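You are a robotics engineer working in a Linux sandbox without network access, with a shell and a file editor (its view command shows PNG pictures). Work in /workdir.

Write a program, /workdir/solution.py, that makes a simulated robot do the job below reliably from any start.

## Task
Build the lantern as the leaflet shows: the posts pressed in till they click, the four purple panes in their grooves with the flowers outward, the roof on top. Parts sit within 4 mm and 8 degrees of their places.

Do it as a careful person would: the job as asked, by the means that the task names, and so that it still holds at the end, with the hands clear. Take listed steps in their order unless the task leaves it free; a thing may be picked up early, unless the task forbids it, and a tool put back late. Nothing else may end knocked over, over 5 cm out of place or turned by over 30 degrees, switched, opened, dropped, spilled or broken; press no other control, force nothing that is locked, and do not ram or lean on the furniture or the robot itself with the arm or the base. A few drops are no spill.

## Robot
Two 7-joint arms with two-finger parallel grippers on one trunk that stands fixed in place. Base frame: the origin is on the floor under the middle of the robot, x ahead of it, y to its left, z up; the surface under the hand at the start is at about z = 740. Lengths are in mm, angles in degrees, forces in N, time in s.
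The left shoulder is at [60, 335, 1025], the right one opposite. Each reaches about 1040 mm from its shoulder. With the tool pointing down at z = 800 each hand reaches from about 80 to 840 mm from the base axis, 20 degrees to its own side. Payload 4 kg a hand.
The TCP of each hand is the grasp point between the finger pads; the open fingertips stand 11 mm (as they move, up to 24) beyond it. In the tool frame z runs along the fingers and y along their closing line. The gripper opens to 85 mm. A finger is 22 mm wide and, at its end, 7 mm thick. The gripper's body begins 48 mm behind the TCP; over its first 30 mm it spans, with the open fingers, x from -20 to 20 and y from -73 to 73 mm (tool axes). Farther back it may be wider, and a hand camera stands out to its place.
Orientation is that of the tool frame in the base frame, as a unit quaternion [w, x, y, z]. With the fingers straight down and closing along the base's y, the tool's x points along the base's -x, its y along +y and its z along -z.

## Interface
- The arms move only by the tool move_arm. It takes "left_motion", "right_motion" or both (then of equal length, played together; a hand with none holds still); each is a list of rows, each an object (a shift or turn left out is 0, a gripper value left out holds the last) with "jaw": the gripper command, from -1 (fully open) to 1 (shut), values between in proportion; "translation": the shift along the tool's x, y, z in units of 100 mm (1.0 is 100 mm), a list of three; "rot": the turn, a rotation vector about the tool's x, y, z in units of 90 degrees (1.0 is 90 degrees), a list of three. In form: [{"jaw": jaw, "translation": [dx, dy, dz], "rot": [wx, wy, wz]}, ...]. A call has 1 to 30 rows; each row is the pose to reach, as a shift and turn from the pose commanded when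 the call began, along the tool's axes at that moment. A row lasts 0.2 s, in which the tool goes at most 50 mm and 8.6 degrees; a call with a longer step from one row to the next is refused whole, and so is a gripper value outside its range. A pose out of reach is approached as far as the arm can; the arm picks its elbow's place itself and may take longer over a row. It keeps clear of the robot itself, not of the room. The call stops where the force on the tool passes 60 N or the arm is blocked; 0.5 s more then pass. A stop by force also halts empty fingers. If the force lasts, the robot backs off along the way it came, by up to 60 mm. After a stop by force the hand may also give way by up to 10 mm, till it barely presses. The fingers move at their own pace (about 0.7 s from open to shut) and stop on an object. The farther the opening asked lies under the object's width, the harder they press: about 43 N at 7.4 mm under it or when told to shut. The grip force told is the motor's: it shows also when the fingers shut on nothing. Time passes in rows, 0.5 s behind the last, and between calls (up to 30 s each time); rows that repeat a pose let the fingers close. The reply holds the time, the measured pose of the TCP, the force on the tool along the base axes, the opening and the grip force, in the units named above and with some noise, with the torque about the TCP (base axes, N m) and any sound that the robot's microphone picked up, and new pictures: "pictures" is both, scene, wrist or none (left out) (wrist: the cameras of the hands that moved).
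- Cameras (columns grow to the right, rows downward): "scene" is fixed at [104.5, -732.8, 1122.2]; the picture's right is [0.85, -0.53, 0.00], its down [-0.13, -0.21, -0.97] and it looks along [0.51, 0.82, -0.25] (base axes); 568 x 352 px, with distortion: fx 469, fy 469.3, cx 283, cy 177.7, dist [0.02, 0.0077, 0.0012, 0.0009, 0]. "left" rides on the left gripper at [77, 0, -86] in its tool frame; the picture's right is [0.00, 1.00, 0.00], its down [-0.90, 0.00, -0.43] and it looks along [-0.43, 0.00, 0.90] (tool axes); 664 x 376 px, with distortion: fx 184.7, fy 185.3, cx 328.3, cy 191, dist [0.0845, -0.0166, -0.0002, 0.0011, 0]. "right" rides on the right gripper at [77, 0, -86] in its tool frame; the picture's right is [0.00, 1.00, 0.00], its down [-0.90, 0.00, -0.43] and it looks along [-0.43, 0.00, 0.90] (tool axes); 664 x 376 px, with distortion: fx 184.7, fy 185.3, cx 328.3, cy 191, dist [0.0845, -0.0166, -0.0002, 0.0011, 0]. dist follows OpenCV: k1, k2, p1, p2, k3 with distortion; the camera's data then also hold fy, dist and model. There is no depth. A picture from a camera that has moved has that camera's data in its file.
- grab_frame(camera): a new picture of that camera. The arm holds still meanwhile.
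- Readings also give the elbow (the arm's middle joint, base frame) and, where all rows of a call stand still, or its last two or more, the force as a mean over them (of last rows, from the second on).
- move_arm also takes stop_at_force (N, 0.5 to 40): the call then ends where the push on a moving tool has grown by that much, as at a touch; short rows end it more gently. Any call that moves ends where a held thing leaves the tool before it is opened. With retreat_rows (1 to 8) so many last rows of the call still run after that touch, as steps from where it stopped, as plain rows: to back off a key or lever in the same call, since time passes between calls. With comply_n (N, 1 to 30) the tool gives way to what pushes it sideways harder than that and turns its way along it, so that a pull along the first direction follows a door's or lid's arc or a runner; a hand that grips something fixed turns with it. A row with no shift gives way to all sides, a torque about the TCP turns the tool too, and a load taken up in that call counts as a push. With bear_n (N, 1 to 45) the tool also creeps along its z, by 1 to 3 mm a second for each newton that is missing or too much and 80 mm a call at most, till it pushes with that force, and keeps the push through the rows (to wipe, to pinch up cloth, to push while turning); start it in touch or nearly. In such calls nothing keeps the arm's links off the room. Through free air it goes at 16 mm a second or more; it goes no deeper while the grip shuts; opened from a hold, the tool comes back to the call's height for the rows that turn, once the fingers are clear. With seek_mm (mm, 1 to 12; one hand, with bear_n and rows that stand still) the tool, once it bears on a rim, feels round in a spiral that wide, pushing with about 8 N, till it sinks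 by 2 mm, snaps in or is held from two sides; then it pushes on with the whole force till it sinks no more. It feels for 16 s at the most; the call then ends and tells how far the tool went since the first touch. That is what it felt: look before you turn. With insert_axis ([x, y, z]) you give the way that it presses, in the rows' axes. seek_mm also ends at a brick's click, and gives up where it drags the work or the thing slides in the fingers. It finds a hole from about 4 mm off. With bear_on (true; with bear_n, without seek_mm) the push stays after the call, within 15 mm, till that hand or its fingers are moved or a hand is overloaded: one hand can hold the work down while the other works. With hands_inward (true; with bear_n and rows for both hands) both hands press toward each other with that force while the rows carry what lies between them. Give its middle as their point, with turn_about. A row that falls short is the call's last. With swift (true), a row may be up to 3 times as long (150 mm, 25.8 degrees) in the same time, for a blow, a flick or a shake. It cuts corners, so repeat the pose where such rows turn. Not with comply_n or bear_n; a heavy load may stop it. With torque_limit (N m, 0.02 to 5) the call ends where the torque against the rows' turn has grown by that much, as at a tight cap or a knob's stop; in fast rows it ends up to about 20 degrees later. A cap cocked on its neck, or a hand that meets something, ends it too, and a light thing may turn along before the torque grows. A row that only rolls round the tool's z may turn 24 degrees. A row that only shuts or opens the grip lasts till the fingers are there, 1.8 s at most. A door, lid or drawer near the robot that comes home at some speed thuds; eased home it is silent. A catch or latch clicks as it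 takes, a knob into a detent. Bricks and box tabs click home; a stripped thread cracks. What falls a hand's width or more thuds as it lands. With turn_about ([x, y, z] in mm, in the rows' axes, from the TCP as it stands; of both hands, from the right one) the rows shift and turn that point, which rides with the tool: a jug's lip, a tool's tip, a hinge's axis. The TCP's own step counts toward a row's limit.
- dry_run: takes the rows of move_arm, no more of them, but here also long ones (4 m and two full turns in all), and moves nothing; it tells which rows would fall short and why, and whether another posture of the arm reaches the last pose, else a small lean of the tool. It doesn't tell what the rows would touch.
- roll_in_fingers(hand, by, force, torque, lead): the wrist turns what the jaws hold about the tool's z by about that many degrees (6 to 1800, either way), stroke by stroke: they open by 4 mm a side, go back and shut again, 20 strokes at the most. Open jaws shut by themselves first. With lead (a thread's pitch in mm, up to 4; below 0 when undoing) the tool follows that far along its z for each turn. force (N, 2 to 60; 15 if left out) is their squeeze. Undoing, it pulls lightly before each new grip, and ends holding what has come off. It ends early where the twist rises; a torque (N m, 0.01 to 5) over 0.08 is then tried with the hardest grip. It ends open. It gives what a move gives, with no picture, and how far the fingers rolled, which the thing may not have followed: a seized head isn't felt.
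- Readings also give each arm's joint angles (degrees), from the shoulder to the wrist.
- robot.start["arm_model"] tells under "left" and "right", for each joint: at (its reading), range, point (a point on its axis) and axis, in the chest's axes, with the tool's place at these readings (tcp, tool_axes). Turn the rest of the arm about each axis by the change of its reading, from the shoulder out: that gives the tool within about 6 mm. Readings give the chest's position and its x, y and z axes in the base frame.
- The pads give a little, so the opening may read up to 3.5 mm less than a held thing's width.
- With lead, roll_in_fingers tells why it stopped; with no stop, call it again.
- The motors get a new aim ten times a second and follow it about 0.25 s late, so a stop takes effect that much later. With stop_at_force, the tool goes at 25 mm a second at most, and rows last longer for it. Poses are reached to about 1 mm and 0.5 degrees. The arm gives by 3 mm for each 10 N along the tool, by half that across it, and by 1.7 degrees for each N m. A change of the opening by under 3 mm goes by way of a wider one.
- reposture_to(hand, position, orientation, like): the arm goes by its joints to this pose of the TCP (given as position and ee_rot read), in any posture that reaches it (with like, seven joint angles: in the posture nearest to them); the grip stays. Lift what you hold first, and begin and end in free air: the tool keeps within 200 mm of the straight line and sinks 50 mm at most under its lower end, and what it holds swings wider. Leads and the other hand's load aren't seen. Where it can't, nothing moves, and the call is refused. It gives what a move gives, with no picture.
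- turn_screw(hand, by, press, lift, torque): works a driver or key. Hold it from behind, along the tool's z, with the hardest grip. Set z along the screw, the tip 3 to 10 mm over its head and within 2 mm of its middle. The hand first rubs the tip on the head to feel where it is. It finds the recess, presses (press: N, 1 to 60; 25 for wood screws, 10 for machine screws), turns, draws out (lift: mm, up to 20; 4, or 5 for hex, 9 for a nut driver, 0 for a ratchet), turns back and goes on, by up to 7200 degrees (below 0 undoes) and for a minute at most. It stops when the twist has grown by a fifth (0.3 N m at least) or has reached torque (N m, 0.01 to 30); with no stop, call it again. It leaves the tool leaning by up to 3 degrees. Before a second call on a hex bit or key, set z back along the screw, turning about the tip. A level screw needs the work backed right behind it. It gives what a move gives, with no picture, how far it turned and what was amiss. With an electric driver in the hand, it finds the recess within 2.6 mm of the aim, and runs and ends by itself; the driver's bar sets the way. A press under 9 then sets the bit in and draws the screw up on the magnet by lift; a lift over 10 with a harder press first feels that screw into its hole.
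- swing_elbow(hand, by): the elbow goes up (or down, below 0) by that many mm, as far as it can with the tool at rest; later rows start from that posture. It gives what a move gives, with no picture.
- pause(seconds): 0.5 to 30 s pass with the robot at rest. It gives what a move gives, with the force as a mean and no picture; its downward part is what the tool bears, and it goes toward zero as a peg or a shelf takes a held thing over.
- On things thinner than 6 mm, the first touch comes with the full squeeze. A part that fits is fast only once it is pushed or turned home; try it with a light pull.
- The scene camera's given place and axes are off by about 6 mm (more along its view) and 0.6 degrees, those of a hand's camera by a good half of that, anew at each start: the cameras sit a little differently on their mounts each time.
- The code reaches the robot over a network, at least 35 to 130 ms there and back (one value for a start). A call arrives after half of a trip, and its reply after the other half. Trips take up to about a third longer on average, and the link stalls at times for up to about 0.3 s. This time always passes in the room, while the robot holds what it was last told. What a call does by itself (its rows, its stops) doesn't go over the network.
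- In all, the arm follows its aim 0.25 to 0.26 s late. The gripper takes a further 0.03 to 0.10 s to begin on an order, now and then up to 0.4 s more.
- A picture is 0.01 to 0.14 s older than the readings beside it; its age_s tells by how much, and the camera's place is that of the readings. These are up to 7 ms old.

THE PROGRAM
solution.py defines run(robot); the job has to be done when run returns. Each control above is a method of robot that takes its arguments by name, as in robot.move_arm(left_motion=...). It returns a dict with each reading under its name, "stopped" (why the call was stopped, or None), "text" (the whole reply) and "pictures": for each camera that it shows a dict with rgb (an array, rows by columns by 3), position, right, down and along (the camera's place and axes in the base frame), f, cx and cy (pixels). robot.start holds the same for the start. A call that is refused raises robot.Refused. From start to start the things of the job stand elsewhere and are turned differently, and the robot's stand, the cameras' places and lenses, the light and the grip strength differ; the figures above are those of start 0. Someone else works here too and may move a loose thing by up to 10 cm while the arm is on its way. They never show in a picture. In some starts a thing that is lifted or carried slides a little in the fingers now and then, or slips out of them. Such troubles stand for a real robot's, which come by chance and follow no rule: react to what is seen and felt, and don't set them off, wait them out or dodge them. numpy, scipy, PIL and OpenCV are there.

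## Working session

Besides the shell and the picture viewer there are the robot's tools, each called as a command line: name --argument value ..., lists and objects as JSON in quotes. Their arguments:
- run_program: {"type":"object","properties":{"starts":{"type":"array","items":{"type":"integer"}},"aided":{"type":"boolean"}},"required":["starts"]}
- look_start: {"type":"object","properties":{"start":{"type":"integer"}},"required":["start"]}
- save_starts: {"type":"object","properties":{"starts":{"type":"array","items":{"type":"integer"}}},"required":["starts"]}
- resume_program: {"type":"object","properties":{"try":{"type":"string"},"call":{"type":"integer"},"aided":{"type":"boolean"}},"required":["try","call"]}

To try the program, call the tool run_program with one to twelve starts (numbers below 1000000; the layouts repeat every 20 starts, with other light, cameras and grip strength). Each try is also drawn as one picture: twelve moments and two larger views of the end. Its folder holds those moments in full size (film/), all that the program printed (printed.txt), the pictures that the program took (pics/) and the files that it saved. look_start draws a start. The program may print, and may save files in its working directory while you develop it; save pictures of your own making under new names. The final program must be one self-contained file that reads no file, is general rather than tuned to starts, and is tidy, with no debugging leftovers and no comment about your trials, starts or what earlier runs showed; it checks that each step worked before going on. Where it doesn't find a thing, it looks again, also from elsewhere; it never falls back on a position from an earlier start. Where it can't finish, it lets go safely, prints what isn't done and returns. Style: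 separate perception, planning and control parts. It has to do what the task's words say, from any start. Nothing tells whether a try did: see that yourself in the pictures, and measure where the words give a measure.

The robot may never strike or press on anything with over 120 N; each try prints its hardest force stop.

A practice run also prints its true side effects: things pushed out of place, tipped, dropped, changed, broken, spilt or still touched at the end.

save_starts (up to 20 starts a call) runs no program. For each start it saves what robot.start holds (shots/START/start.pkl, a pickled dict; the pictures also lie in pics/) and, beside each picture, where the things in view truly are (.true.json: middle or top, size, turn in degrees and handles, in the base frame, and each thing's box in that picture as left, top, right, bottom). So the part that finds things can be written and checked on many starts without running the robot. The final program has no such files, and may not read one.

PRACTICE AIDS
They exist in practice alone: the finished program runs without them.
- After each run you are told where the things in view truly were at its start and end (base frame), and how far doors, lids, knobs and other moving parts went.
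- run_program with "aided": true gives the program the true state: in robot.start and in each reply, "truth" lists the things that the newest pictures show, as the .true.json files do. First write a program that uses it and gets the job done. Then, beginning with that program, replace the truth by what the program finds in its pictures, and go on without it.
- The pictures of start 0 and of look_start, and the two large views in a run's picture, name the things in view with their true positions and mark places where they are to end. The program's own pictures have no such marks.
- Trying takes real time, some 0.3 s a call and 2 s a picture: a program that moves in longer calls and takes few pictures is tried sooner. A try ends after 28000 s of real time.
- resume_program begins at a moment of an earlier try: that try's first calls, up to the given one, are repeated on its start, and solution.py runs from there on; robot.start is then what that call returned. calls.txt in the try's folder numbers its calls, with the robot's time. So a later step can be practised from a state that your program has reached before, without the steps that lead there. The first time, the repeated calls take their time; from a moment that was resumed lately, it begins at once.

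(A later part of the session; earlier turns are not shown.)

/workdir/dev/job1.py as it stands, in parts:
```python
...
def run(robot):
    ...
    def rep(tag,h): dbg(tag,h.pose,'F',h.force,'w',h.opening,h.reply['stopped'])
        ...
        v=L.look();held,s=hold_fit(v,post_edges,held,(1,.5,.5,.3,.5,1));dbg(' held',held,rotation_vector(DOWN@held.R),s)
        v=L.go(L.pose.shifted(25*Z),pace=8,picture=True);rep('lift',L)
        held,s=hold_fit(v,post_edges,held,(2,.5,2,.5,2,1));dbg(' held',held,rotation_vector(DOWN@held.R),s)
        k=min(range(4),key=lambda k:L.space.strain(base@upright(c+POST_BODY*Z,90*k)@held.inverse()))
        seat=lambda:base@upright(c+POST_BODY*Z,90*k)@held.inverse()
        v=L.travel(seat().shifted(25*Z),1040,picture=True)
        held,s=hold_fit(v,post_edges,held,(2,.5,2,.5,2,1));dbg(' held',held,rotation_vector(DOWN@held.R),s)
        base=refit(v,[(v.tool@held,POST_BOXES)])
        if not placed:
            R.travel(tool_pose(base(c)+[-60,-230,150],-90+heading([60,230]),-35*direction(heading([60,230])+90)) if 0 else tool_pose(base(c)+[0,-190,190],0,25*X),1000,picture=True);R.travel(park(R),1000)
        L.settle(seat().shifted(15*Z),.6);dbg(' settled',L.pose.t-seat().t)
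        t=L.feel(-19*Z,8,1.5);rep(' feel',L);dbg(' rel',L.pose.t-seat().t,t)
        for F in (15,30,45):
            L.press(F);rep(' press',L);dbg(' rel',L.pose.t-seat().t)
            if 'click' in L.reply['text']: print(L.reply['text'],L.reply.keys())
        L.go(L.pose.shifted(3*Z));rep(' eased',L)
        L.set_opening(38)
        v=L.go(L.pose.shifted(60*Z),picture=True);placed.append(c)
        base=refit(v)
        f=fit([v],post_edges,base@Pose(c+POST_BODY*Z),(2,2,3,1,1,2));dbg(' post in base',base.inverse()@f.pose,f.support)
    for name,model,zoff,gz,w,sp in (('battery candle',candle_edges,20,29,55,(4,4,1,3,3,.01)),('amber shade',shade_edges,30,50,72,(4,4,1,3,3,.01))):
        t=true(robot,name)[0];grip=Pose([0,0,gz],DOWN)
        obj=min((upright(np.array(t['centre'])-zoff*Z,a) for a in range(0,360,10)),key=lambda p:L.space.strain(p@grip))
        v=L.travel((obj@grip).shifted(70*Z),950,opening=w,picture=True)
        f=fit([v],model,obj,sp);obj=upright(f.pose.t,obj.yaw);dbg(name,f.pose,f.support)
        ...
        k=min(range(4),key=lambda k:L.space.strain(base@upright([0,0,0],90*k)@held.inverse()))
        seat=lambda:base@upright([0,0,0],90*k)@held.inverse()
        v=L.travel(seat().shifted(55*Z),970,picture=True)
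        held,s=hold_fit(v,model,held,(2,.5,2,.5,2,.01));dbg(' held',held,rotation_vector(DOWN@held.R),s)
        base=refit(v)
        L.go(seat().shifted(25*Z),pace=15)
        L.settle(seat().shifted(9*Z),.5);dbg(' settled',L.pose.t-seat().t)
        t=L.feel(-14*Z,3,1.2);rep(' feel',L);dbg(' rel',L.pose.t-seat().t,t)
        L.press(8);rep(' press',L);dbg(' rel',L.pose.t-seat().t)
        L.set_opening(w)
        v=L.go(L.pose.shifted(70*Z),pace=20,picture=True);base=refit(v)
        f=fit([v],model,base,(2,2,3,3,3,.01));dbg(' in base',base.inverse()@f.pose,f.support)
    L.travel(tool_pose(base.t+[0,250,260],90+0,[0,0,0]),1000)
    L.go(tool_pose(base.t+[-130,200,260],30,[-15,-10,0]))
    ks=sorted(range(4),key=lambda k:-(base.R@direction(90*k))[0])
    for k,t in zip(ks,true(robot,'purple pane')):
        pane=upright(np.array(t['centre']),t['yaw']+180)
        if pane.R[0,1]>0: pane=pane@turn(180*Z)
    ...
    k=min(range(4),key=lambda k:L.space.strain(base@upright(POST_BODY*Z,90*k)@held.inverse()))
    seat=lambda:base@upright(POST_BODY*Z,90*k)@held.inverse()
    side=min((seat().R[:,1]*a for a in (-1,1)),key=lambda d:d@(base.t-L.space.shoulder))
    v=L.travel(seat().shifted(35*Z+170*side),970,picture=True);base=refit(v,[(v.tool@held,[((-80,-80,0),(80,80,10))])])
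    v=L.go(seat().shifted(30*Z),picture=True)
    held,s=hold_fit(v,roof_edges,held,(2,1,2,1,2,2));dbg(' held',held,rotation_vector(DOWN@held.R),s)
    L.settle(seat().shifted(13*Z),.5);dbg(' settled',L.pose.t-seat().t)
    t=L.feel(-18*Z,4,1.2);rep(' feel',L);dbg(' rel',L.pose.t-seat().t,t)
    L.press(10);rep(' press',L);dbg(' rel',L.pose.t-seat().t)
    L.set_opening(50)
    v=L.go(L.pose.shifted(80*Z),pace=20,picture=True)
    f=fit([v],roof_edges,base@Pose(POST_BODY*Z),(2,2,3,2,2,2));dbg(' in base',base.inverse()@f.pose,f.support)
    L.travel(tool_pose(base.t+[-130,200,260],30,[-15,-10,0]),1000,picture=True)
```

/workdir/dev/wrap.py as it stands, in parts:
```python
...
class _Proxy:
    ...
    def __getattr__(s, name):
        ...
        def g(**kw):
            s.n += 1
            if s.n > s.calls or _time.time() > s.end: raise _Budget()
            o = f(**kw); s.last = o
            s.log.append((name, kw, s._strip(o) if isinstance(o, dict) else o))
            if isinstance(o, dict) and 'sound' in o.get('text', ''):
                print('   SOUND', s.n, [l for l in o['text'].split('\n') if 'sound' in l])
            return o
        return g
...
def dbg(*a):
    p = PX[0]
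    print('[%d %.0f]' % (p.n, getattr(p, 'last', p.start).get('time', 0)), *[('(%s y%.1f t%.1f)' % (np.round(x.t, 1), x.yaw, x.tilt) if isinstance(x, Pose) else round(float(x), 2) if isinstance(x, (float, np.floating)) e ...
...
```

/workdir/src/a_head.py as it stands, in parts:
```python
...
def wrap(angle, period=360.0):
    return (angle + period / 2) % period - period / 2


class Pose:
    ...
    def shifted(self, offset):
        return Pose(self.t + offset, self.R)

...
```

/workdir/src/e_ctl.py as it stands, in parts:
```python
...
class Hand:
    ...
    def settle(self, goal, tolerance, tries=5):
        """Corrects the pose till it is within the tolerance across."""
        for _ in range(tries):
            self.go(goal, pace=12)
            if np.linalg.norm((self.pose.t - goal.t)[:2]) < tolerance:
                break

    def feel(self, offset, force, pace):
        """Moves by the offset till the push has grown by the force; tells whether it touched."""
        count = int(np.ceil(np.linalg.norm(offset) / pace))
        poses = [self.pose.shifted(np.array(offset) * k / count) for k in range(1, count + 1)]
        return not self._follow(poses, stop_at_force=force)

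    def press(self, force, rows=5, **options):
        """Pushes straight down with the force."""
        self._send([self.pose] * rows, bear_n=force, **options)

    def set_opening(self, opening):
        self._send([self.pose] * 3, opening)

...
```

```bash
cd /workdir; ls runs/006_start0 runs/006_start0/film; cat runs/006_start0/printed.txt | head -60; timeout 60 python3 -c "
import pickle
log=pickle.load(open('runs/006_start0/log.pkl','rb'))
for i,(m,kw,o) in enumerate(log[-9:]):
    print('-----',m,{k:(v if not k.endswith('motion') else (len(v),v[-1])) for k,v in kw.items()})
    print(o['text'])
print(log[-1][2].keys())
"
```

```text
runs/006_start0:
calls.txt
film
film.png
log.pkl
pics
printed.txt
solution.py

runs/006_start0/film:
00_0s.png
01_13s.png
02_19s.png
03_36s.png
04_42s.png
05_56s.png
06_61s.png
07_72s.png
08_78s.png
09_90s.png
10_96s.png
11_103s.png
[1 4] park ([ 340.  -419.9 1080.4] y104.8 t179.7) [-22.9, -2.0, -4.3, 102.1, -0.4, 79.9, 123.5]
[2 6] park ([ 339.8  420.1 1080.1] y-105.0 t179.8) [-19.4, -2.0, -1.1, 102.1, -0.3, 79.9, 123.4]
[6 15] cal ([537.1 -26.7 865.8] y144.8 t162.0) [17.0, 36.9, -22.9, 97.2, 25.1, 32.3, 92.8]
[7 19] cal ([523.1  -4.5 864.5] y45.8 t179.9) [36.4, 43.9, 2.8, 75.4, -2.3, 60.9, 12.6]
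[8 23] cal ([502.8  20.4 861.8] y-64.0 t161.9) [57.7, 36.7, 29.2, 99.3, -32.3, 33.0, -75.7]
[8 23] right ([542.9  14.4 754.4] y-48.7 t0.0) [ 3.7   1.16  6.29 -0.24  0.33 -0.33] [0.88 0.7  0.78 0.95 0.82 0.97]
[14 42] cal ([537.3  51.  862.4] y-142.9 t162.0) [19.7, 34.6, -14.5, 100.2, 14.7, 28.8, 101.6]
[15 46] cal ([520.6  33.  866.4] y-43.6 t179.9) [40.0, 41.8, 12.9, 80.0, -9.8, 59.3, 18.3]
[16 50] cal ([503.8   6.9 863.3] y65.9 t161.7) [60.5, 36.4, 36.7, 102.8, -40.5, 33.9, -67.7]
[16 50] left ([542.   14.1 758.1] y-49.0 t0.0) [ 0.11  1.81 -3.9  -0.13  0.   -0.03] [0.   0.64 0.96 0.92 0.88 0.84]
[18 59] post ([414.4 372.5 884.1] y82.8 t0.1) 0.93
[22 64] grip ([414.3 372.5 872.2] y-97.1 t179.8) F [ 0.09 -0.08  0.25] w 18.1 None
[23 65]  held ([  0.2  -0.  -11.9] y179.9 t179.8) [-0.02 -0.23  0.12] 0.84
[24 67] lift ([413.5 370.7 896.1] y-97.1 t179.8) F [-0.02 -0.22 -0.05] w 18.1 None
[24 67]  held ([  0.6   0.1 -12. ] y179.6 t179.8) [-0.05 -0.21  0.36] 0.86
[25 72]  held ([  0.8   0.  -12.4] y179.5 t179.8) [ 0.05 -0.21  0.54] 0.93
[25 72]  base ([542.4  14.4 758.1] y-49.0 t0.0) 0.88 227
[34 90]  settled [-0.22  0.46 15.35]
[35 94]  feel ([634.3   8.4 869.4] y-139.7 t179.7) F [-1.3  1.7  4.7] w 18.1 None
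[35 94]  rel [ 0.08 -0.04 -0.25] False
[36 96]  press ([634.4   8.3 869.4] y-139.7 t179.7) F [-3.55  1.97 12.27] w 18.1 None
[36 96]  rel [ 0.18 -0.14 -0.25]
[37 97]  press ([635.3   8.  865.2] y-139.7 t179.6) F [-6.6   3.98 24.4 ] w 18.1 None
[37 97]  rel [ 1.08 -0.44 -4.45]
[38 99]  press ([636.9   7.8 844.2] y-139.6 t179.5) F [-4.96  3.71 26.5 ] w 18.1 None
[38 99]  rel [  2.68  -0.64 -25.45]
[39 100]  eased ([637.    7.6 844.2] y-139.8 t179.5) F [-5.9  5.  27.1] w 18.1 None
Traceback (most recent call last):
  File "solution.py", line 855, in run
    try: _run(p)
         ~~~~^^^
  File "solution.py", line 754, in run
    v=L.go(L.pose.shifted(60*Z),picture=True);placed.append(c)
  File "solution.py", line 654, in go
    return self._arrive(self._rows([(goal.t, 1.0)], goal, pace), opening, picture)
           ~~~~~~~~~~~~^^^^^^^^^^^^^^^^^^^^^^^^^^^^^^^^^^^^^^^^^^^^^^^^^^^^^^^^^^^
  File "solution.py", line 646, in _arrive
    raise Trouble(f"the {self.side} arm fell short of its goal")
<run_path>.Trouble: the left arm fell short of its goal

calls 41 wall 75 cpu 3
----- move_arm {'left_motion': (2, {'translation': [0.012696827625214837, 0.0049368206786147084, 0.003543131610698538], 'rot': [0.0033582749880844936, 0.0020004817013739252, 0.0044268197521552454]})}
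time: 89.5
left_position: [633.7, 8.9, 884.0]
left_ee_rot: [0.002, -0.345, 0.938, -0.002]
left_force: [0.6, -0.3, -0.6]
left_torque: [0.01, 0.0, 0.01]
left_width: 18.1
left_gripper_force: 42.8
left_joint angles: [31.2, 55.8, 6.0, 46.6, -5.0, 77.4, 112.8]
left_elbow: [360.4, 152.9, 1259.7]
right_position: [340.7, -418.8, 1081.0]
right_ee_rot: [-0.003, 0.61, 0.792, 0.002]
right_force: [-0.9, -0.7, -0.4]
right_torque: [-0.02, 0.0, 0.0]
right_width: 85.3
right_gripper_force: 0.0
right_joint angles: [-33.8, -1.6, -15.1, 101.6, -0.7, 80.2, 123.7]
right_elbow: [43.7, -325.3, 1443.4]
left joints allow a turn about the tool's z of: [70.0, -310.0]
chest position: [0.1, 0.1, 1024.8]
chest axes: [[1.0, 0.0, 0.0], [0.0, 1.0, 0.0], [0.0, 0.0, 1.0]]
----- move_arm {'left_motion': (2, {'translation': [-0.0009869072764377052, -0.006848146653518938, -0.006447503822106455], 'rot': [-0.0027339962015337413, 0.00382220887243199, -0.0008050476042199962]})}
time: 90.5
left_position: [634.0, 8.9, 885.0]
left_ee_rot: [-0.004, -0.345, 0.938, -0.002]
left_force: [-0.1, -0.6, 0.1]
left_torque: [-0.01, 0.03, 0.01]
left_width: 18.1
left_gripper_force: 43.0
left_joint angles: [30.9, 56.3, 5.7, 45.3, -5.3, 78.7, 112.9]
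left_elbow: [366.6, 157.0, 1258.1]
right_position: [340.7, -418.8, 1081.0]
right_ee_rot: [-0.003, 0.61, 0.792, 0.002]
right_force: [0.2, 0.1, -1.2]
right_torque: [-0.01, -0.01, -0.02]
right_width: 85.3
right_gripper_force: 0.0
right_joint angles: [-33.8, -1.6, -15.1, 101.6, -0.7, 80.2, 123.7]
right_elbow: [43.7, -325.3, 1443.4]
left joints allow a turn about the tool's z of: [70.0, -310.0]
chest position: [0.1, 0.1, 1024.8]
chest axes: [[1.0, 0.0, 0.0], [0.0, 1.0, 0.0], [0.0, 0.0, 1.0]]
----- move_arm {'left_motion': (14, {'translation': [-0.001689837409361985, 0.00018868963418356089, 0.1899923915470083], 'rot': [0.0, 0.0, 0.0]}), 'stop_at_force': 8}
time: 94.0
left_position: [634.3, 8.4, 869.4]
left_ee_rot: [-0.002, -0.345, 0.939, -0.001]
left_force: [-1.3, 1.7, 4.7]
left_torque: [0.06, 0.04, 0.0]
left_width: 18.1
left_gripper_force: 42.7
left_joint angles: [30.9, 57.1, 5.6, 46.6, -5.1, 76.6, 112.9]
left_elbow: [366.6, 153.6, 1255.0]
right_position: [340.6, -418.8, 1081.1]
right_ee_rot: [-0.003, 0.61, 0.792, 0.002]
right_force: [-0.1, 1.0, 0.5]
right_torque: [0.01, -0.02, -0.02]
right_width: 85.3
right_gripper_force: 0.0
right_joint angles: [-33.8, -1.6, -15.1, 101.6, -0.7, 80.2, 123.7]
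right_elbow: [43.7, -325.3, 1443.4]
left joints allow a turn about the tool's z of: [70.0, -310.0]
chest position: [0.0, 0.1, 1024.8]
chest axes: [[1.0, 0.0, 0.0001], [0.0, 1.0, 0.0], [-0.0001, 0.0, 1.0]]
heard: snap
----- move_arm {'left_motion': (5, {'translation': [0.0, 0.0, 0.0], 'rot': [0.0, 0.0, 0.0]}), 'bear_n': 15}
time: 95.6
left_position: [634.4, 8.3, 869.4]
left_ee_rot: [-0.002, -0.345, 0.939, -0.001]
left_force: [-3.6, 2.3, 14.4]
left_mean force: [-3.55, 1.97, 12.27]
left_torque: [0.2, 0.2, 0.0]
left_width: 18.1
left_gripper_force: 42.7
left_joint angles: [30.9, 57.2, 5.5, 46.5, -5.0, 76.7, 112.9]
left_elbow: [366.8, 153.0, 1251.8]
right_position: [340.3, -418.8, 1081.2]
right_ee_rot: [-0.003, 0.61, 0.792, 0.002]
right_force: [0.3, 0.0, 0.3]
right_mean force: [0.21, 0.16, -0.01]
right_torque: [0.02, -0.03, -0.01]
right_width: 85.3
right_gripper_force: 0.1
right_joint angles: [-33.8, -1.6, -15.1, 101.6, -0.7, 80.2, 123.7]
right_elbow: [43.7, -325.3, 1443.4]
left joints allow a turn about the tool's z of: [70.0, -310.0]
chest position: [-0.3, 0.1, 1024.8]
chest axes: [[1.0, 0.0, 0.0004], [0.0, 1.0, 0.0], [-0.0004, 0.0, 1.0]]
----- move_arm {'left_motion': (5, {'translation': [0.0, 0.0, 0.0], 'rot': [0.0, 0.0, 0.0]}), 'bear_n': 30}
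time: 97.3
left_position: [635.3, 8.0, 865.2]
left_ee_rot: [-0.001, -0.345, 0.939, -0.003]
left_force: [-6.2, 4.2, 24.5]
left_mean force: [-6.6, 3.98, 24.4]
left_torque: [0.26, 0.28, 0.0]
left_width: 18.1
left_gripper_force: 42.4
left_joint angles: [30.8, 57.2, 5.4, 47.2, -4.9, 75.6, 112.9]
left_elbow: [366.8, 153.0, 1251.8]
right_position: [340.1, -418.8, 1081.3]
right_ee_rot: [-0.003, 0.61, 0.792, 0.002]
right_force: [-0.3, -0.7, 0.8]
right_mean force: [0.04, -0.01, 0.08]
right_torque: [-0.03, -0.01, 0.01]
right_width: 85.3
right_gripper_force: 0.1
right_joint angles: [-33.8, -1.6, -15.1, 101.6, -0.7, 80.2, 123.7]
right_elbow: [43.7, -325.3, 1443.4]
left joints allow a turn about the tool's z of: [70.0, -310.0]
chest position: [-0.7, 0.1, 1024.7]
chest axes: [[1.0, 0.0, 0.0007], [0.0, 1.0, -0.0001], [-0.0007, 0.0001, 1.0]]
----- move_arm {'left_motion': (5, {'translation': [0.0, 0.0, 0.0], 'rot': [0.0, 0.0, 0.0]}), 'bear_n': 45}
time: 98.9
left_position: [636.9, 7.8, 844.2]
left_ee_rot: [0.0, -0.345, 0.938, -0.004]
left_force: [-5.0, 3.7, 31.8]
left_mean force: [-4.96, 3.71, 26.5]
left_torque: [0.3, 0.42, -0.02]
left_width: 18.1
left_gripper_force: 42.7
left_joint angles: [30.7, 58.4, 5.0, 48.5, -4.8, 72.9, 112.9]
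left_elbow: [372.8, 151.4, 1244.3]
right_position: [339.9, -418.8, 1081.3]
right_ee_rot: [-0.003, 0.61, 0.792, 0.002]
right_force: [-0.4, -0.5, -0.1]
right_mean force: [0.17, -0.07, -0.16]
right_torque: [0.0, -0.02, -0.01]
right_width: 85.3
right_gripper_force: 0.1
right_joint angles: [-33.8, -1.6, -15.1, 101.6, -0.7, 80.2, 123.7]
right_elbow: [43.7, -325.3, 1443.4]
left joints allow a turn about the tool's z of: [70.0, -310.0]
chest position: [-0.8, 0.1, 1024.7]
chest axes: [[1.0, 0.0, 0.0008], [0.0, 1.0, -0.0001], [-0.0008, 0.0001, 1.0]]
----- move_arm {'left_motion': (2, {'translation': [8.289242505384209e-05, -0.00022537128898761694, -0.02999903892840507], 'rot': [5.634329520516245e-15, 2.0723542077872506e-15, -6.346856329992908e-17]})}
time: 99.9
left_position: [637.0, 7.6, 844.2]
left_ee_rot: [0.0, -0.344, 0.939, -0.004]
left_force: [-5.9, 5.0, 27.1]
left_torque: [0.24, 0.33, -0.07]
left_width: 18.1
left_gripper_force: 42.8
left_joint angles: [30.7, 58.5, 5.0, 48.4, -4.7, 73.0, 112.9]
left_elbow: [368.7, 149.8, 1248.1]
right_position: [340.0, -418.8, 1081.3]
right_ee_rot: [-0.003, 0.61, 0.792, 0.002]
right_force: [-0.3, -0.3, 1.1]
right_torque: [-0.03, -0.02, -0.02]
right_width: 85.3
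right_gripper_force: 0.2
right_joint angles: [-33.8, -1.6, -15.1, 101.6, -0.7, 80.2, 123.7]
right_elbow: [43.7, -325.3, 1443.4]
left joints allow a turn about the tool's z of: [70.0, -310.0]
chest position: [-0.8, 0.1, 1024.7]
chest axes: [[1.0, 0.0, 0.0007], [0.0, 1.0, -0.0001], [-0.0007, 0.0001, 1.0]]
----- move_arm {'left_motion': (3, {'translation': [0.0, 0.0, 0.0], 'rot': [0.0, 0.0, 0.0], 'jaw': 0.10588235294117643})}
time: 101.8
left_position: [637.7, 7.6, 843.6]
left_ee_rot: [0.0, -0.344, 0.939, -0.003]
left_force: [0.1, -0.6, 0.2]
left_mean force: [-0.25, 0.0, 0.07]
left_torque: [0.01, 0.01, -0.01]
left_width: 38.1
left_gripper_force: 0.1
left_joint angles: [30.7, 58.5, 4.8, 48.3, -4.5, 73.1, 112.8]
left_elbow: [371.3, 148.5, 1243.2]
right_position: [340.7, -418.8, 1081.0]
right_ee_rot: [-0.003, 0.61, 0.792, 0.002]
right_force: [-0.8, -0.2, -0.3]
right_mean force: [-0.2, 0.07, -0.21]
right_torque: [0.0, -0.01, 0.03]
right_width: 85.3
right_gripper_force: 0.1
right_joint angles: [-33.8, -1.6, -15.1, 101.6, -0.7, 80.2, 123.7]
right_elbow: [43.7, -325.3, 1443.4]
left joints allow a turn about the tool's z of: [70.0, -310.0]
chest position: [-0.0, 0.1, 1024.9]
chest axes: [[1.0, 0.0, 0.0], [0.0, 1.0, 0.0], [0.0, 0.0, 1.0]]
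----- move_arm {'left_motion': (4, {'translation': [0.0012383182709942275, -0.003380176908323733, -0.5999892007127527], 'rot': [-8.993024546173115e-15, -3.2948105622558818e-15, -1.568371771547676e-16]}), 'pictures': 'wrist'}
time: 103.2
left_position: [634.9, 8.3, 882.6]
left_ee_rot: [-0.006, -0.345, 0.938, -0.002]
left_force: [0.6, -0.2, 0.4]
left_mean force: [-0.25, -0.22, 0.64]
left_torque: [0.0, -0.02, -0.01]
left_width: 38.1
left_gripper_force: 0.0
left_joint angles: [30.2, 56.7, 4.3, 44.9, -4.3, 78.8, 112.6]
left_elbow: [364.8, 154.5, 1253.6]
right_position: [340.7, -418.8, 1081.0]
right_ee_rot: [-0.003, 0.61, 0.792, 0.002]
right_force: [-0.2, -0.2, -0.1]
right_mean force: [0.03, -0.24, -0.38]
right_torque: [0.02, 0.0, -0.01]
right_width: 85.3
right_gripper_force: 0.1
right_joint angles: [-33.8, -1.6, -15.1, 101.6, -0.7, 80.2, 123.7]
right_elbow: [43.7, -325.3, 1443.4]
left joints allow a turn about the tool's z of: [70.0, -310.0]
chest position: [-0.0, 0.1, 1024.9]
chest axes: [[1.0, 0.0, 0.0], [0.0, 1.0, 0.0], [0.0, 0.0, 1.0]]
dict_keys(['stopped', 'text', 'time', 'left_position', 'left_ee_rot', 'left_force', 'left_mean force', 'left_torque', 'left_width', 'left_gripper_force', 'left_joint angles', 'left_elbow', 'right_position', 'right_ee_rot', 'right_force', 'right_mean force', 'right_torque', 'right_width', 'right_gripper_force', 'right_joint angles', 'right_elbow', "left joints allow a turn about the tool's z of", 'chest position', 'chest axes', 'truth', 'pictures'])
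```

```bash
cd /workdir; ls start0/pics pics v | head -80; cat shots/0/pics/000_scene.true.json | head -c 4000
```

```text
pics:

start0/pics:
000_left.json
000_left.png
000_right.json
000_right.png
000_scene.json
000_scene.png

v:
a.png
b.png
c.png
{"time_s": 0.0, "things": [{"name": "lantern base", "centre": [542.0, 14.0, 751.0], "size": [160.0, 160.0, 23.0], "yaw": -49.0, "tilt": 0, "foot_top_z": [740.0, 763.0], "box": [219, 229, 321, 275]}, {"name": "battery candle", "centre": [382.0, 110.0, 760.0], "size": [37.0, 37.0, 40.0], "yaw": -68.0, "tilt": 0, "foot_top_z": [740.0, 780.0], "box": [169, 238, 189, 259]}, {"name": "amber shade", "centre": [611.0, 491.0, 778.0], "size": [53.0, 52.0, 60.0], "yaw": 146.0, "tilt": 0, "foot_top_z": [748.0, 808.0], "box": [200, 169, 219, 193]}, {"name": "purple pane", "centre": [434.0, -230.0, 812.0], "size": [120.0, 120.0, 1.0], "yaw": -98.0, "tilt": 90, "foot_top_z": [750.0, 874.0], "box": [277, 242, 314, 328]}, {"name": "purple pane", "centre": [500.0, -269.0, 812.0], "size": [120.0, 120.0, 1.0], "yaw": -98.0, "tilt": 90, "foot_top_z": [750.0, 874.0], "box": [327, 242, 373, 327]}, {"name": "purple pane", "centre": [573.0, -249.0, 812.0], "size": [120.0, 120.0, 1.0], "yaw": -98.0, "tilt": 90, "foot_top_z": [750.0, 874.0], "box": [356, 227, 402, 306]}, {"name": "purple pane", "centre": [638.0, -288.0, 812.0], "size": [120.0, 120.0, 1.0], "yaw": -98.0, "tilt": 90, "foot_top_z": [750.0, 874.0], "box": [402, 227, 457, 305]}, {"name": "lantern roof", "centre": [643.0, 267.0, 771.0], "size": [160.0, 160.0, 46.0], "yaw": -5.0, "tilt": 0, "foot_top_z": [748.0, 794.0], "box": [217, 191, 299, 224]}, {"name": "grooved post", "centre": [414.0, 372.0, 821.0], "size": [18.0, 18.0, 143.0], "yaw": -97.0, "tilt": 0, "foot_top_z": [750.0, 892.0], "box":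 [147, 157, 156, 210]}, {"name": "grooved post", "centre": [405.0, 297.0, 821.0], "size": [18.0, 18.0, 143.0], "yaw": -97.0, "tilt": 0, "foot_top_z": [750.0, 892.0], "box": [152, 162, 165, 220]}, {"name": "grooved post", "centre": [489.0, 363.0, 821.0], "size": [18.0, 18.0, 143.0], "yaw": -97.0, "tilt": 0, "foot_top_z": [750.0, 892.0], "box": [178, 153, 188, 206]}, {"name": "grooved post", "centre": [480.0, 288.0, 821.0], "size": [18.0, 18.0, 143.0], "yaw": -97.0, "tilt": 0, "foot_top_z": [750.0, 892.0], "box": [185, 160, 197, 215]}, {"name": "pane board", "centre": [542.0, -297.0, 754.0], "size": [260.0, 320.0, 28.0], "yaw": -98.0, "tilt": 0, "foot_top_z": [740.0, 768.0], "box": [247, 272, 542, 358]}, {"name": "post board", "centre": [536.0, 377.0, 750.0], "size": [260.0, 320.0, 21.0], "yaw": -97.0, "tilt": 0, "foot_top_z": [740.0, 761.0], "box": [131, 187, 252, 234]}, {"name": "lantern leaflet", "centre": [870.0, -34.0, 873.0], "size": [420.0, 193.0, 265.0], "yaw": -85.0, "tilt": 0, "foot_top_z": [740.0, 1005.0], "box": [316, 105, 531, 276]}]}
```

View /workdir/runs/006_start0/film.png

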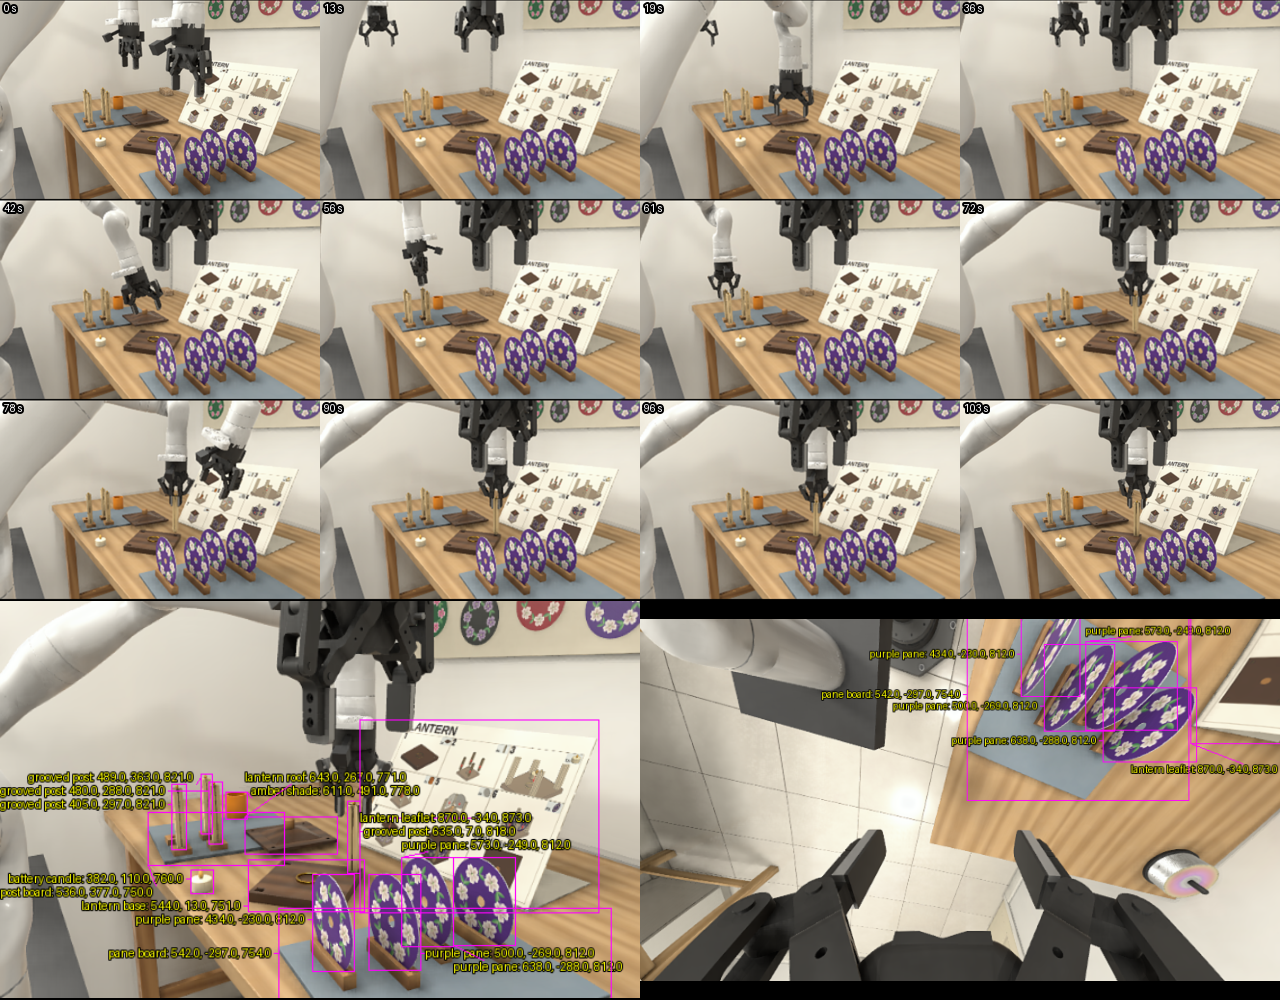

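```bash
cd /workdir; python3 - <<'E'
import re
s=open('dev/wrap.py').read()
s=s.replace("""'sound' in o.get('text', ''):
                print('   SOUND', s.n, [l for l in o['text'].split('\\n') if 'sound' in l])""","""('heard' in o.get('text', '') or o.get('stopped')):
                print('   >>', s.n, [l for l in o['text'].split('\\n') if 'heard' in l], o.get('stopped') or '')""")
open('dev/wrap.py','w').write(s)
s=open('dev/job1.py').read()
a=s.index("        if not placed:\n");b=s.index("        L.settle(seat().shifted(15*Z)")
s=s[:a]+s[b:]
a=s.index("        for F in (15,30,45)");b=s.index("        L.set_opening(38)")
s=s[:a]+"""        if 'snap' not in L.reply['text']:
            t=L.feel(-8*Z,15,1.5);rep(' feel2',L);dbg(' rel',L.pose.t-seat().t,t)
"""+s[b:]
s=s.replace("        L.press(8);rep(' press',L);dbg(' rel',L.pose.t-seat().t)\n","").replace("    L.press(10);rep(' press',L);dbg(' rel',L.pose.t-seat().t)\n","")
open('dev/job1.py','w').write(s)
E
grep -n heard dev/wrap.py; cat src/a_head.py src/b_see.py src/d_plan.py src/e_ctl.py dev/job1.py dev/wrap.py > solution.py
```

```text
22:            if isinstance(o, dict) and ('heard' in o.get('text', '') or o.get('stopped')):
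23:                print('   >>', s.n, [l for l in o['text'].split('\n') if 'heard' in l], o.get('stopped') or '')
```

run_program --starts '[0,4]' --aided true

```text
start 0: the program ran to its end; ended at 379 s after 186 calls; force stops 0; side effects: none; picture: runs/007_start0/film.png
truly, at the start (base frame, mm): lantern base middle [542.0, 14.0, 751.0], turned -49.0 degrees; battery candle middle [382.0, 110.0, 760.0], turned -68.0 degrees; amber shade middle [611.0, 491.0, 778.0], turned 146.0 degrees; purple pane middle [434.0, -230.0, 812.0], turned -98.0 degrees; purple pane middle [500.0, -269.0, 812.0], turned -98.0 degrees; purple pane middle [573.0, -249.0, 812.0], turned -98.0 degrees; purple pane middle [638.0, -288.0, 812.0], turned -98.0 degrees; lantern roof middle [643.0, 267.0, 771.0], turned -5.0 degrees; grooved post middle [414.0, 372.0, 821.0], turned -97.0 degrees; grooved post middle [405.0, 297.0, 821.0], turned -97.0 degrees; grooved post middle [489.0, 363.0, 821.0], turned -97.0 degrees; grooved post middle [480.0, 288.0, 821.0], turned -97.0 degrees; pane board middle [542.0, -297.0, 754.0], turned -98.0 degrees; post board middle [536.0, 377.0, 750.0], turned -97.0 degrees; lantern leaflet middle [870.0, -34.0, 873.0], turned -85.0 degrees
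truly, at the end (base frame, mm): lantern base middle [548.0, 2.0, 751.0], turned -43.0 degrees; amber shade middle [549.0, 2.0, 788.0], turned 93.0 degrees; purple pane middle [593.0, 49.0, 818.0], turned 137.0 degrees; purple pane middle [595.0, -42.0, 818.0], turned 47.0 degrees; purple pane middle [467.0, 94.0, 751.0], turned 168.0 degrees; purple pane middle [510.0, -27.0, 818.0], turned -51.0 degrees; lantern roof middle [567.0, 31.0, 911.0], turned -52.0 degrees; grooved post middle [639.0, 6.0, 818.0], turned -134.0 degrees; grooved post middle [552.0, -89.0, 818.0], turned -134.0 degrees; grooved post middle [545.0, 93.0, 818.0], turned -134.0 degrees; grooved post middle [457.0, -2.0, 818.0], turned -133.0 degrees; post board middle [536.0, 377.0, 750.0], turned -97.0 degrees; pane board middle [541.0, -297.0, 754.0], turned -98.0 degrees
 F [ 0.2 -0.3 -0.3] w 1.5 None
[153 311]  rel [-0.27  0.58  6.39] False
   >> 154 [] stopped in row 10 (right hand): the force on the tool changed by as much as was asked; the commanded pose now lies on the row's line, as far along as the tool got
[154 314]  feel ([514.5  56.9 862.9] y41.4 t179.6) F [-0.6  0.7  0.3] w 1.5 stopped in row 10 (right hand): the force on the tool changed by as much as was asked; the commanded pose now lies on the row's line, as far along as the tool got
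[154 314]  rel [ 0.33  0.48 -1.71] True
[156 317]  base ([550.6  15.5 759.2] y-49.2 t0.0) 0.57 183
[157 320] pane ([ 637.5 -287.8  811.4] y82.3 t0.0) 0.95
[161 326] grip ([ 637.8 -288.6  856.1] y82.1 t179.8) F [0.4  0.02 0.11] w 1.3 None
[163 332]  base ([562.4  11.4 759.2] y-50.9 t0.0) 0.36 156
[166 335]  settled [-0.13 -0.25 89.39]
[167 339]  feel ([512.7 -31.5 906.7] y129.2 t179.7) F [-0.5  0.4 -1.1] w 1.3 None
[167 339]  rel [-0.03 -1.45 42.79] False
[168 341]  feel ([511.8 -31.4 868.8] y129.2 t179.7) F [-1.   0.2  0. ] w 1.3 None
[168 341]  rel [-0.93 -1.35  4.89] False
   >> 169 [] stopped in row 10 (right hand): the force on the tool changed by as much as was asked; the commanded pose now lies on the row's line, as far along as the tool got
[169 344]  feel ([512.6 -31.2 861.8] y129.2 t179.8) F [-0.1 -1.   0.6] w 1.3 stopped in row 10 (right hand): the force on the tool changed by as much as was asked; the commanded pose now lies on the row's line, as far along as the tool got
[169 344]  rel [-0.13 -1.15 -2.11] True
[171 347]  base ([574.4  17.1 759.2] y-51.5 t0.0) 0.33 157
[173 356] roof ([643.2 266.6 748.7] y84.8 t0.1) 0.83
[177 361] grip ([643.6 266.4 798.7] y-94.9 t179.8) F [ 0.18 -0.11  0.19] w 25.0 None
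[178 363]  held ([-0.5  0.1 50.3] y-179.8 t179.6) [-0.39  0.01 -0.23] 0.93
[179 367]  base ([567.2  30.6 759.2] y-52.1 t0.0) 0.3 80
[180 369]  held ([-0.5  0.2 50.4] y-179.7 t179.4) [-0.58  0.05 -0.29] 0.86
[182 371]  settled [-0.1   0.4  12.61]
   >> 183 [] stopped in row 9 (left hand): the force on the tool changed by as much as was asked; the commanded pose now lies on the row's line, as far along as the tool got
[183 374]  feel ([567.5  31.1 939.8] y-141.7 t179.3) F [-1.1  0.9  0. ] w 25.0 stopped in row 9 (left hand): the force on the tool changed by as much as was asked; the commanded pose now lies on the row's line, as far along as the tool got
[183 374]  rel [0.2  1.4  6.21] True
[185 377]  in base ([ -0.6   0.8 128.5] y0.2 t4.1) 0.87
calls 186 wall 292 cpu 6

start 4: the program ran to its end; ended at 371 s after 183 calls; force stops 0; side effects: none; picture: runs/007_start4/film.png
truly, at the start (base frame, mm): lantern base middle [515.0, -31.0, 751.0], turned -101.0 degrees; battery candle middle [545.0, 453.0, 760.0], turned 22.0 degrees; amber shade middle [625.0, 123.0, 778.0], turned 49.0 degrees; purple pane middle [496.0, -255.0, 812.0], turned -105.0 degrees; purple pane middle [556.0, -302.0, 812.0], turned -105.0 degrees; purple pane middle [632.0, -290.0, 812.0], turned -105.0 degrees; purple pane middle [692.0, -337.0, 812.0], turned -105.0 degrees; lantern roof middle [707.0, 312.0, 771.0], turned 179.0 degrees; grooved post middle [467.0, 228.0, 821.0], turned -93.0 degrees; grooved post middle [463.0, 153.0, 821.0], turned -93.0 degrees; grooved post middle [541.0, 224.0, 821.0], turned -93.0 degrees; grooved post middle [537.0, 149.0, 821.0], turned -93.0 degrees; pane board middle [595.0, -335.0, 754.0], turned -105.0 degrees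; post board middle [588.0, 241.0, 750.0], turned -93.0 degrees
truly, at the end (base frame, mm): lantern base middle [644.0, -78.0, 751.0], turned -126.0 degrees; amber shade middle [644.0, -77.0, 788.0], turned 47.0 degrees; purple pane middle [695.0, -116.0, 818.0], turned 54.0 degrees; purple pane middle [682.0, -26.0, 818.0], turned 144.0 degrees; purple pane middle [622.0, -111.0, 802.0], turned -28.0 degrees; purple pane middle [596.0, -43.0, 860.0], turned -121.0 degrees; lantern roof middle [490.0, -23.0, 773.0], turned 137.0 degrees; grooved post middle [658.0, -168.0, 818.0], turned -127.0 degrees; grooved post middle [734.0, -63.0, 818.0], turned -126.0 degrees; grooved post middle [554.0, -92.0, 818.0], turned -126.0 degrees; grooved post middle [629.0, 12.0, 818.0], turned -127.0 degrees; post board middle [587.0, 241.0, 750.0], turned -93.0 degrees; pane board middle [594.0, -335.0, 754.0], turned -104.0 degrees
F [-0.5  1.2 -0.3] w 1.2 None
[149 304]  rel [ 1.05 -1.86 46.43] False
[150 306]  feel ([505.9 -83.9 869. ] y167.5 t179.6) F [-0.1  0.2  0.4] w 1.2 None
[150 306]  rel [ 1.15 -0.96  7.23] False
   >> 151 [] stopped in row 9 (right hand): the force on the tool changed by as much as was asked; the commanded pose now lies on the row's line, as far along as the tool got
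[151 309]  feel ([506.2 -83.9 862.2] y167.5 t179.6) F [-0.1 -0.3  0.2] w 1.2 stopped in row 9 (right hand): the force on the tool changed by as much as was asked; the commanded pose now lies on the row's line, as far along as the tool got
[151 309]  rel [ 1.45 -0.96  0.43] True
[153 312]  base ([521.6  -9.8 757.4] y-102.7 t0.0) 0.47 159
[154 316] pane ([ 691.4 -337.7  811.9] y75.4 t0.2) 0.95
[158 322] grip ([ 690.9 -337.7  855.8] y75.6 t179.5) F [0.04 0.19 0.12] w 1.5 None
[160 328]  base ([529.  -14.  757.4] y-106.1 t0.0) 0.52 157
[162 330]  settled [ 0.26  0.1  89.79]
[163 334]  feel ([465.1   5.2 909.4] y73.6 t179.8) F [-1.1  0.7  3.8] w 1.5 None
[163 334]  rel [-1.84  1.   48.09] False
   >> 164 [] stopped in row 3 (right hand): the force on the tool changed by as much as was asked; the commanded pose now lies on the row's line, as far along as the tool got
[164 335]  feel ([464.9   4.8 907.5] y73.6 t179.6) F [-0.4  0.2 -1.2] w 1.5 stopped in row 3 (right hand): the force on the tool changed by as much as was asked; the commanded pose now lies on the row's line, as far along as the tool got
[164 335]  rel [-2.04  0.6  46.19] True
[166 338]  base ([520.2 -15.4 757.4] y-111.9 t0.0) 0.55 184
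[168 346] roof ([706.7 311.6 746.4] y88.8 t0.2) 0.85
[172 351] grip ([706.7 311.4 796.1] y-91.5 t179.7) F [ 0.07 -0.05  0.18] w 25.0 None
[173 353]  held ([-0.5  0.1 49.9] y179.7 t179.6) [-0.37  0.13  0.25] 0.93
[174 357]  base ([516.7 -11.1 757.4] y-122.0 t0.0) 0.38 71
[175 359]  held ([-0.6 -0.5 49. ] y179.6 t179.0) [-0.73  0.71  0.4 ] 0.7
[179 363]  settled [-0.15 -0.   12.47]
   >> 180 [] stopped in row 6 (left hand): the force on the tool changed by as much as was asked; the commanded pose now lies on the row's line, as far along as the tool got
[180 365]  feel ([516.5 -12.3 939.7] y-122.8 t178.9) F [-0.8  0.  -1.3] w 24.6 stopped in row 6 (left hand): the force on the tool changed by as much as was asked; the commanded pose now lies on the row's line, as far along as the tool got
[180 365]  rel [ 0.35 -0.2   9.37] True
[182 368]  in base ([  0.2   0.7 121.9] y-2.0 t2.1) 0.17
calls 183 wall 293 cpu 6
```

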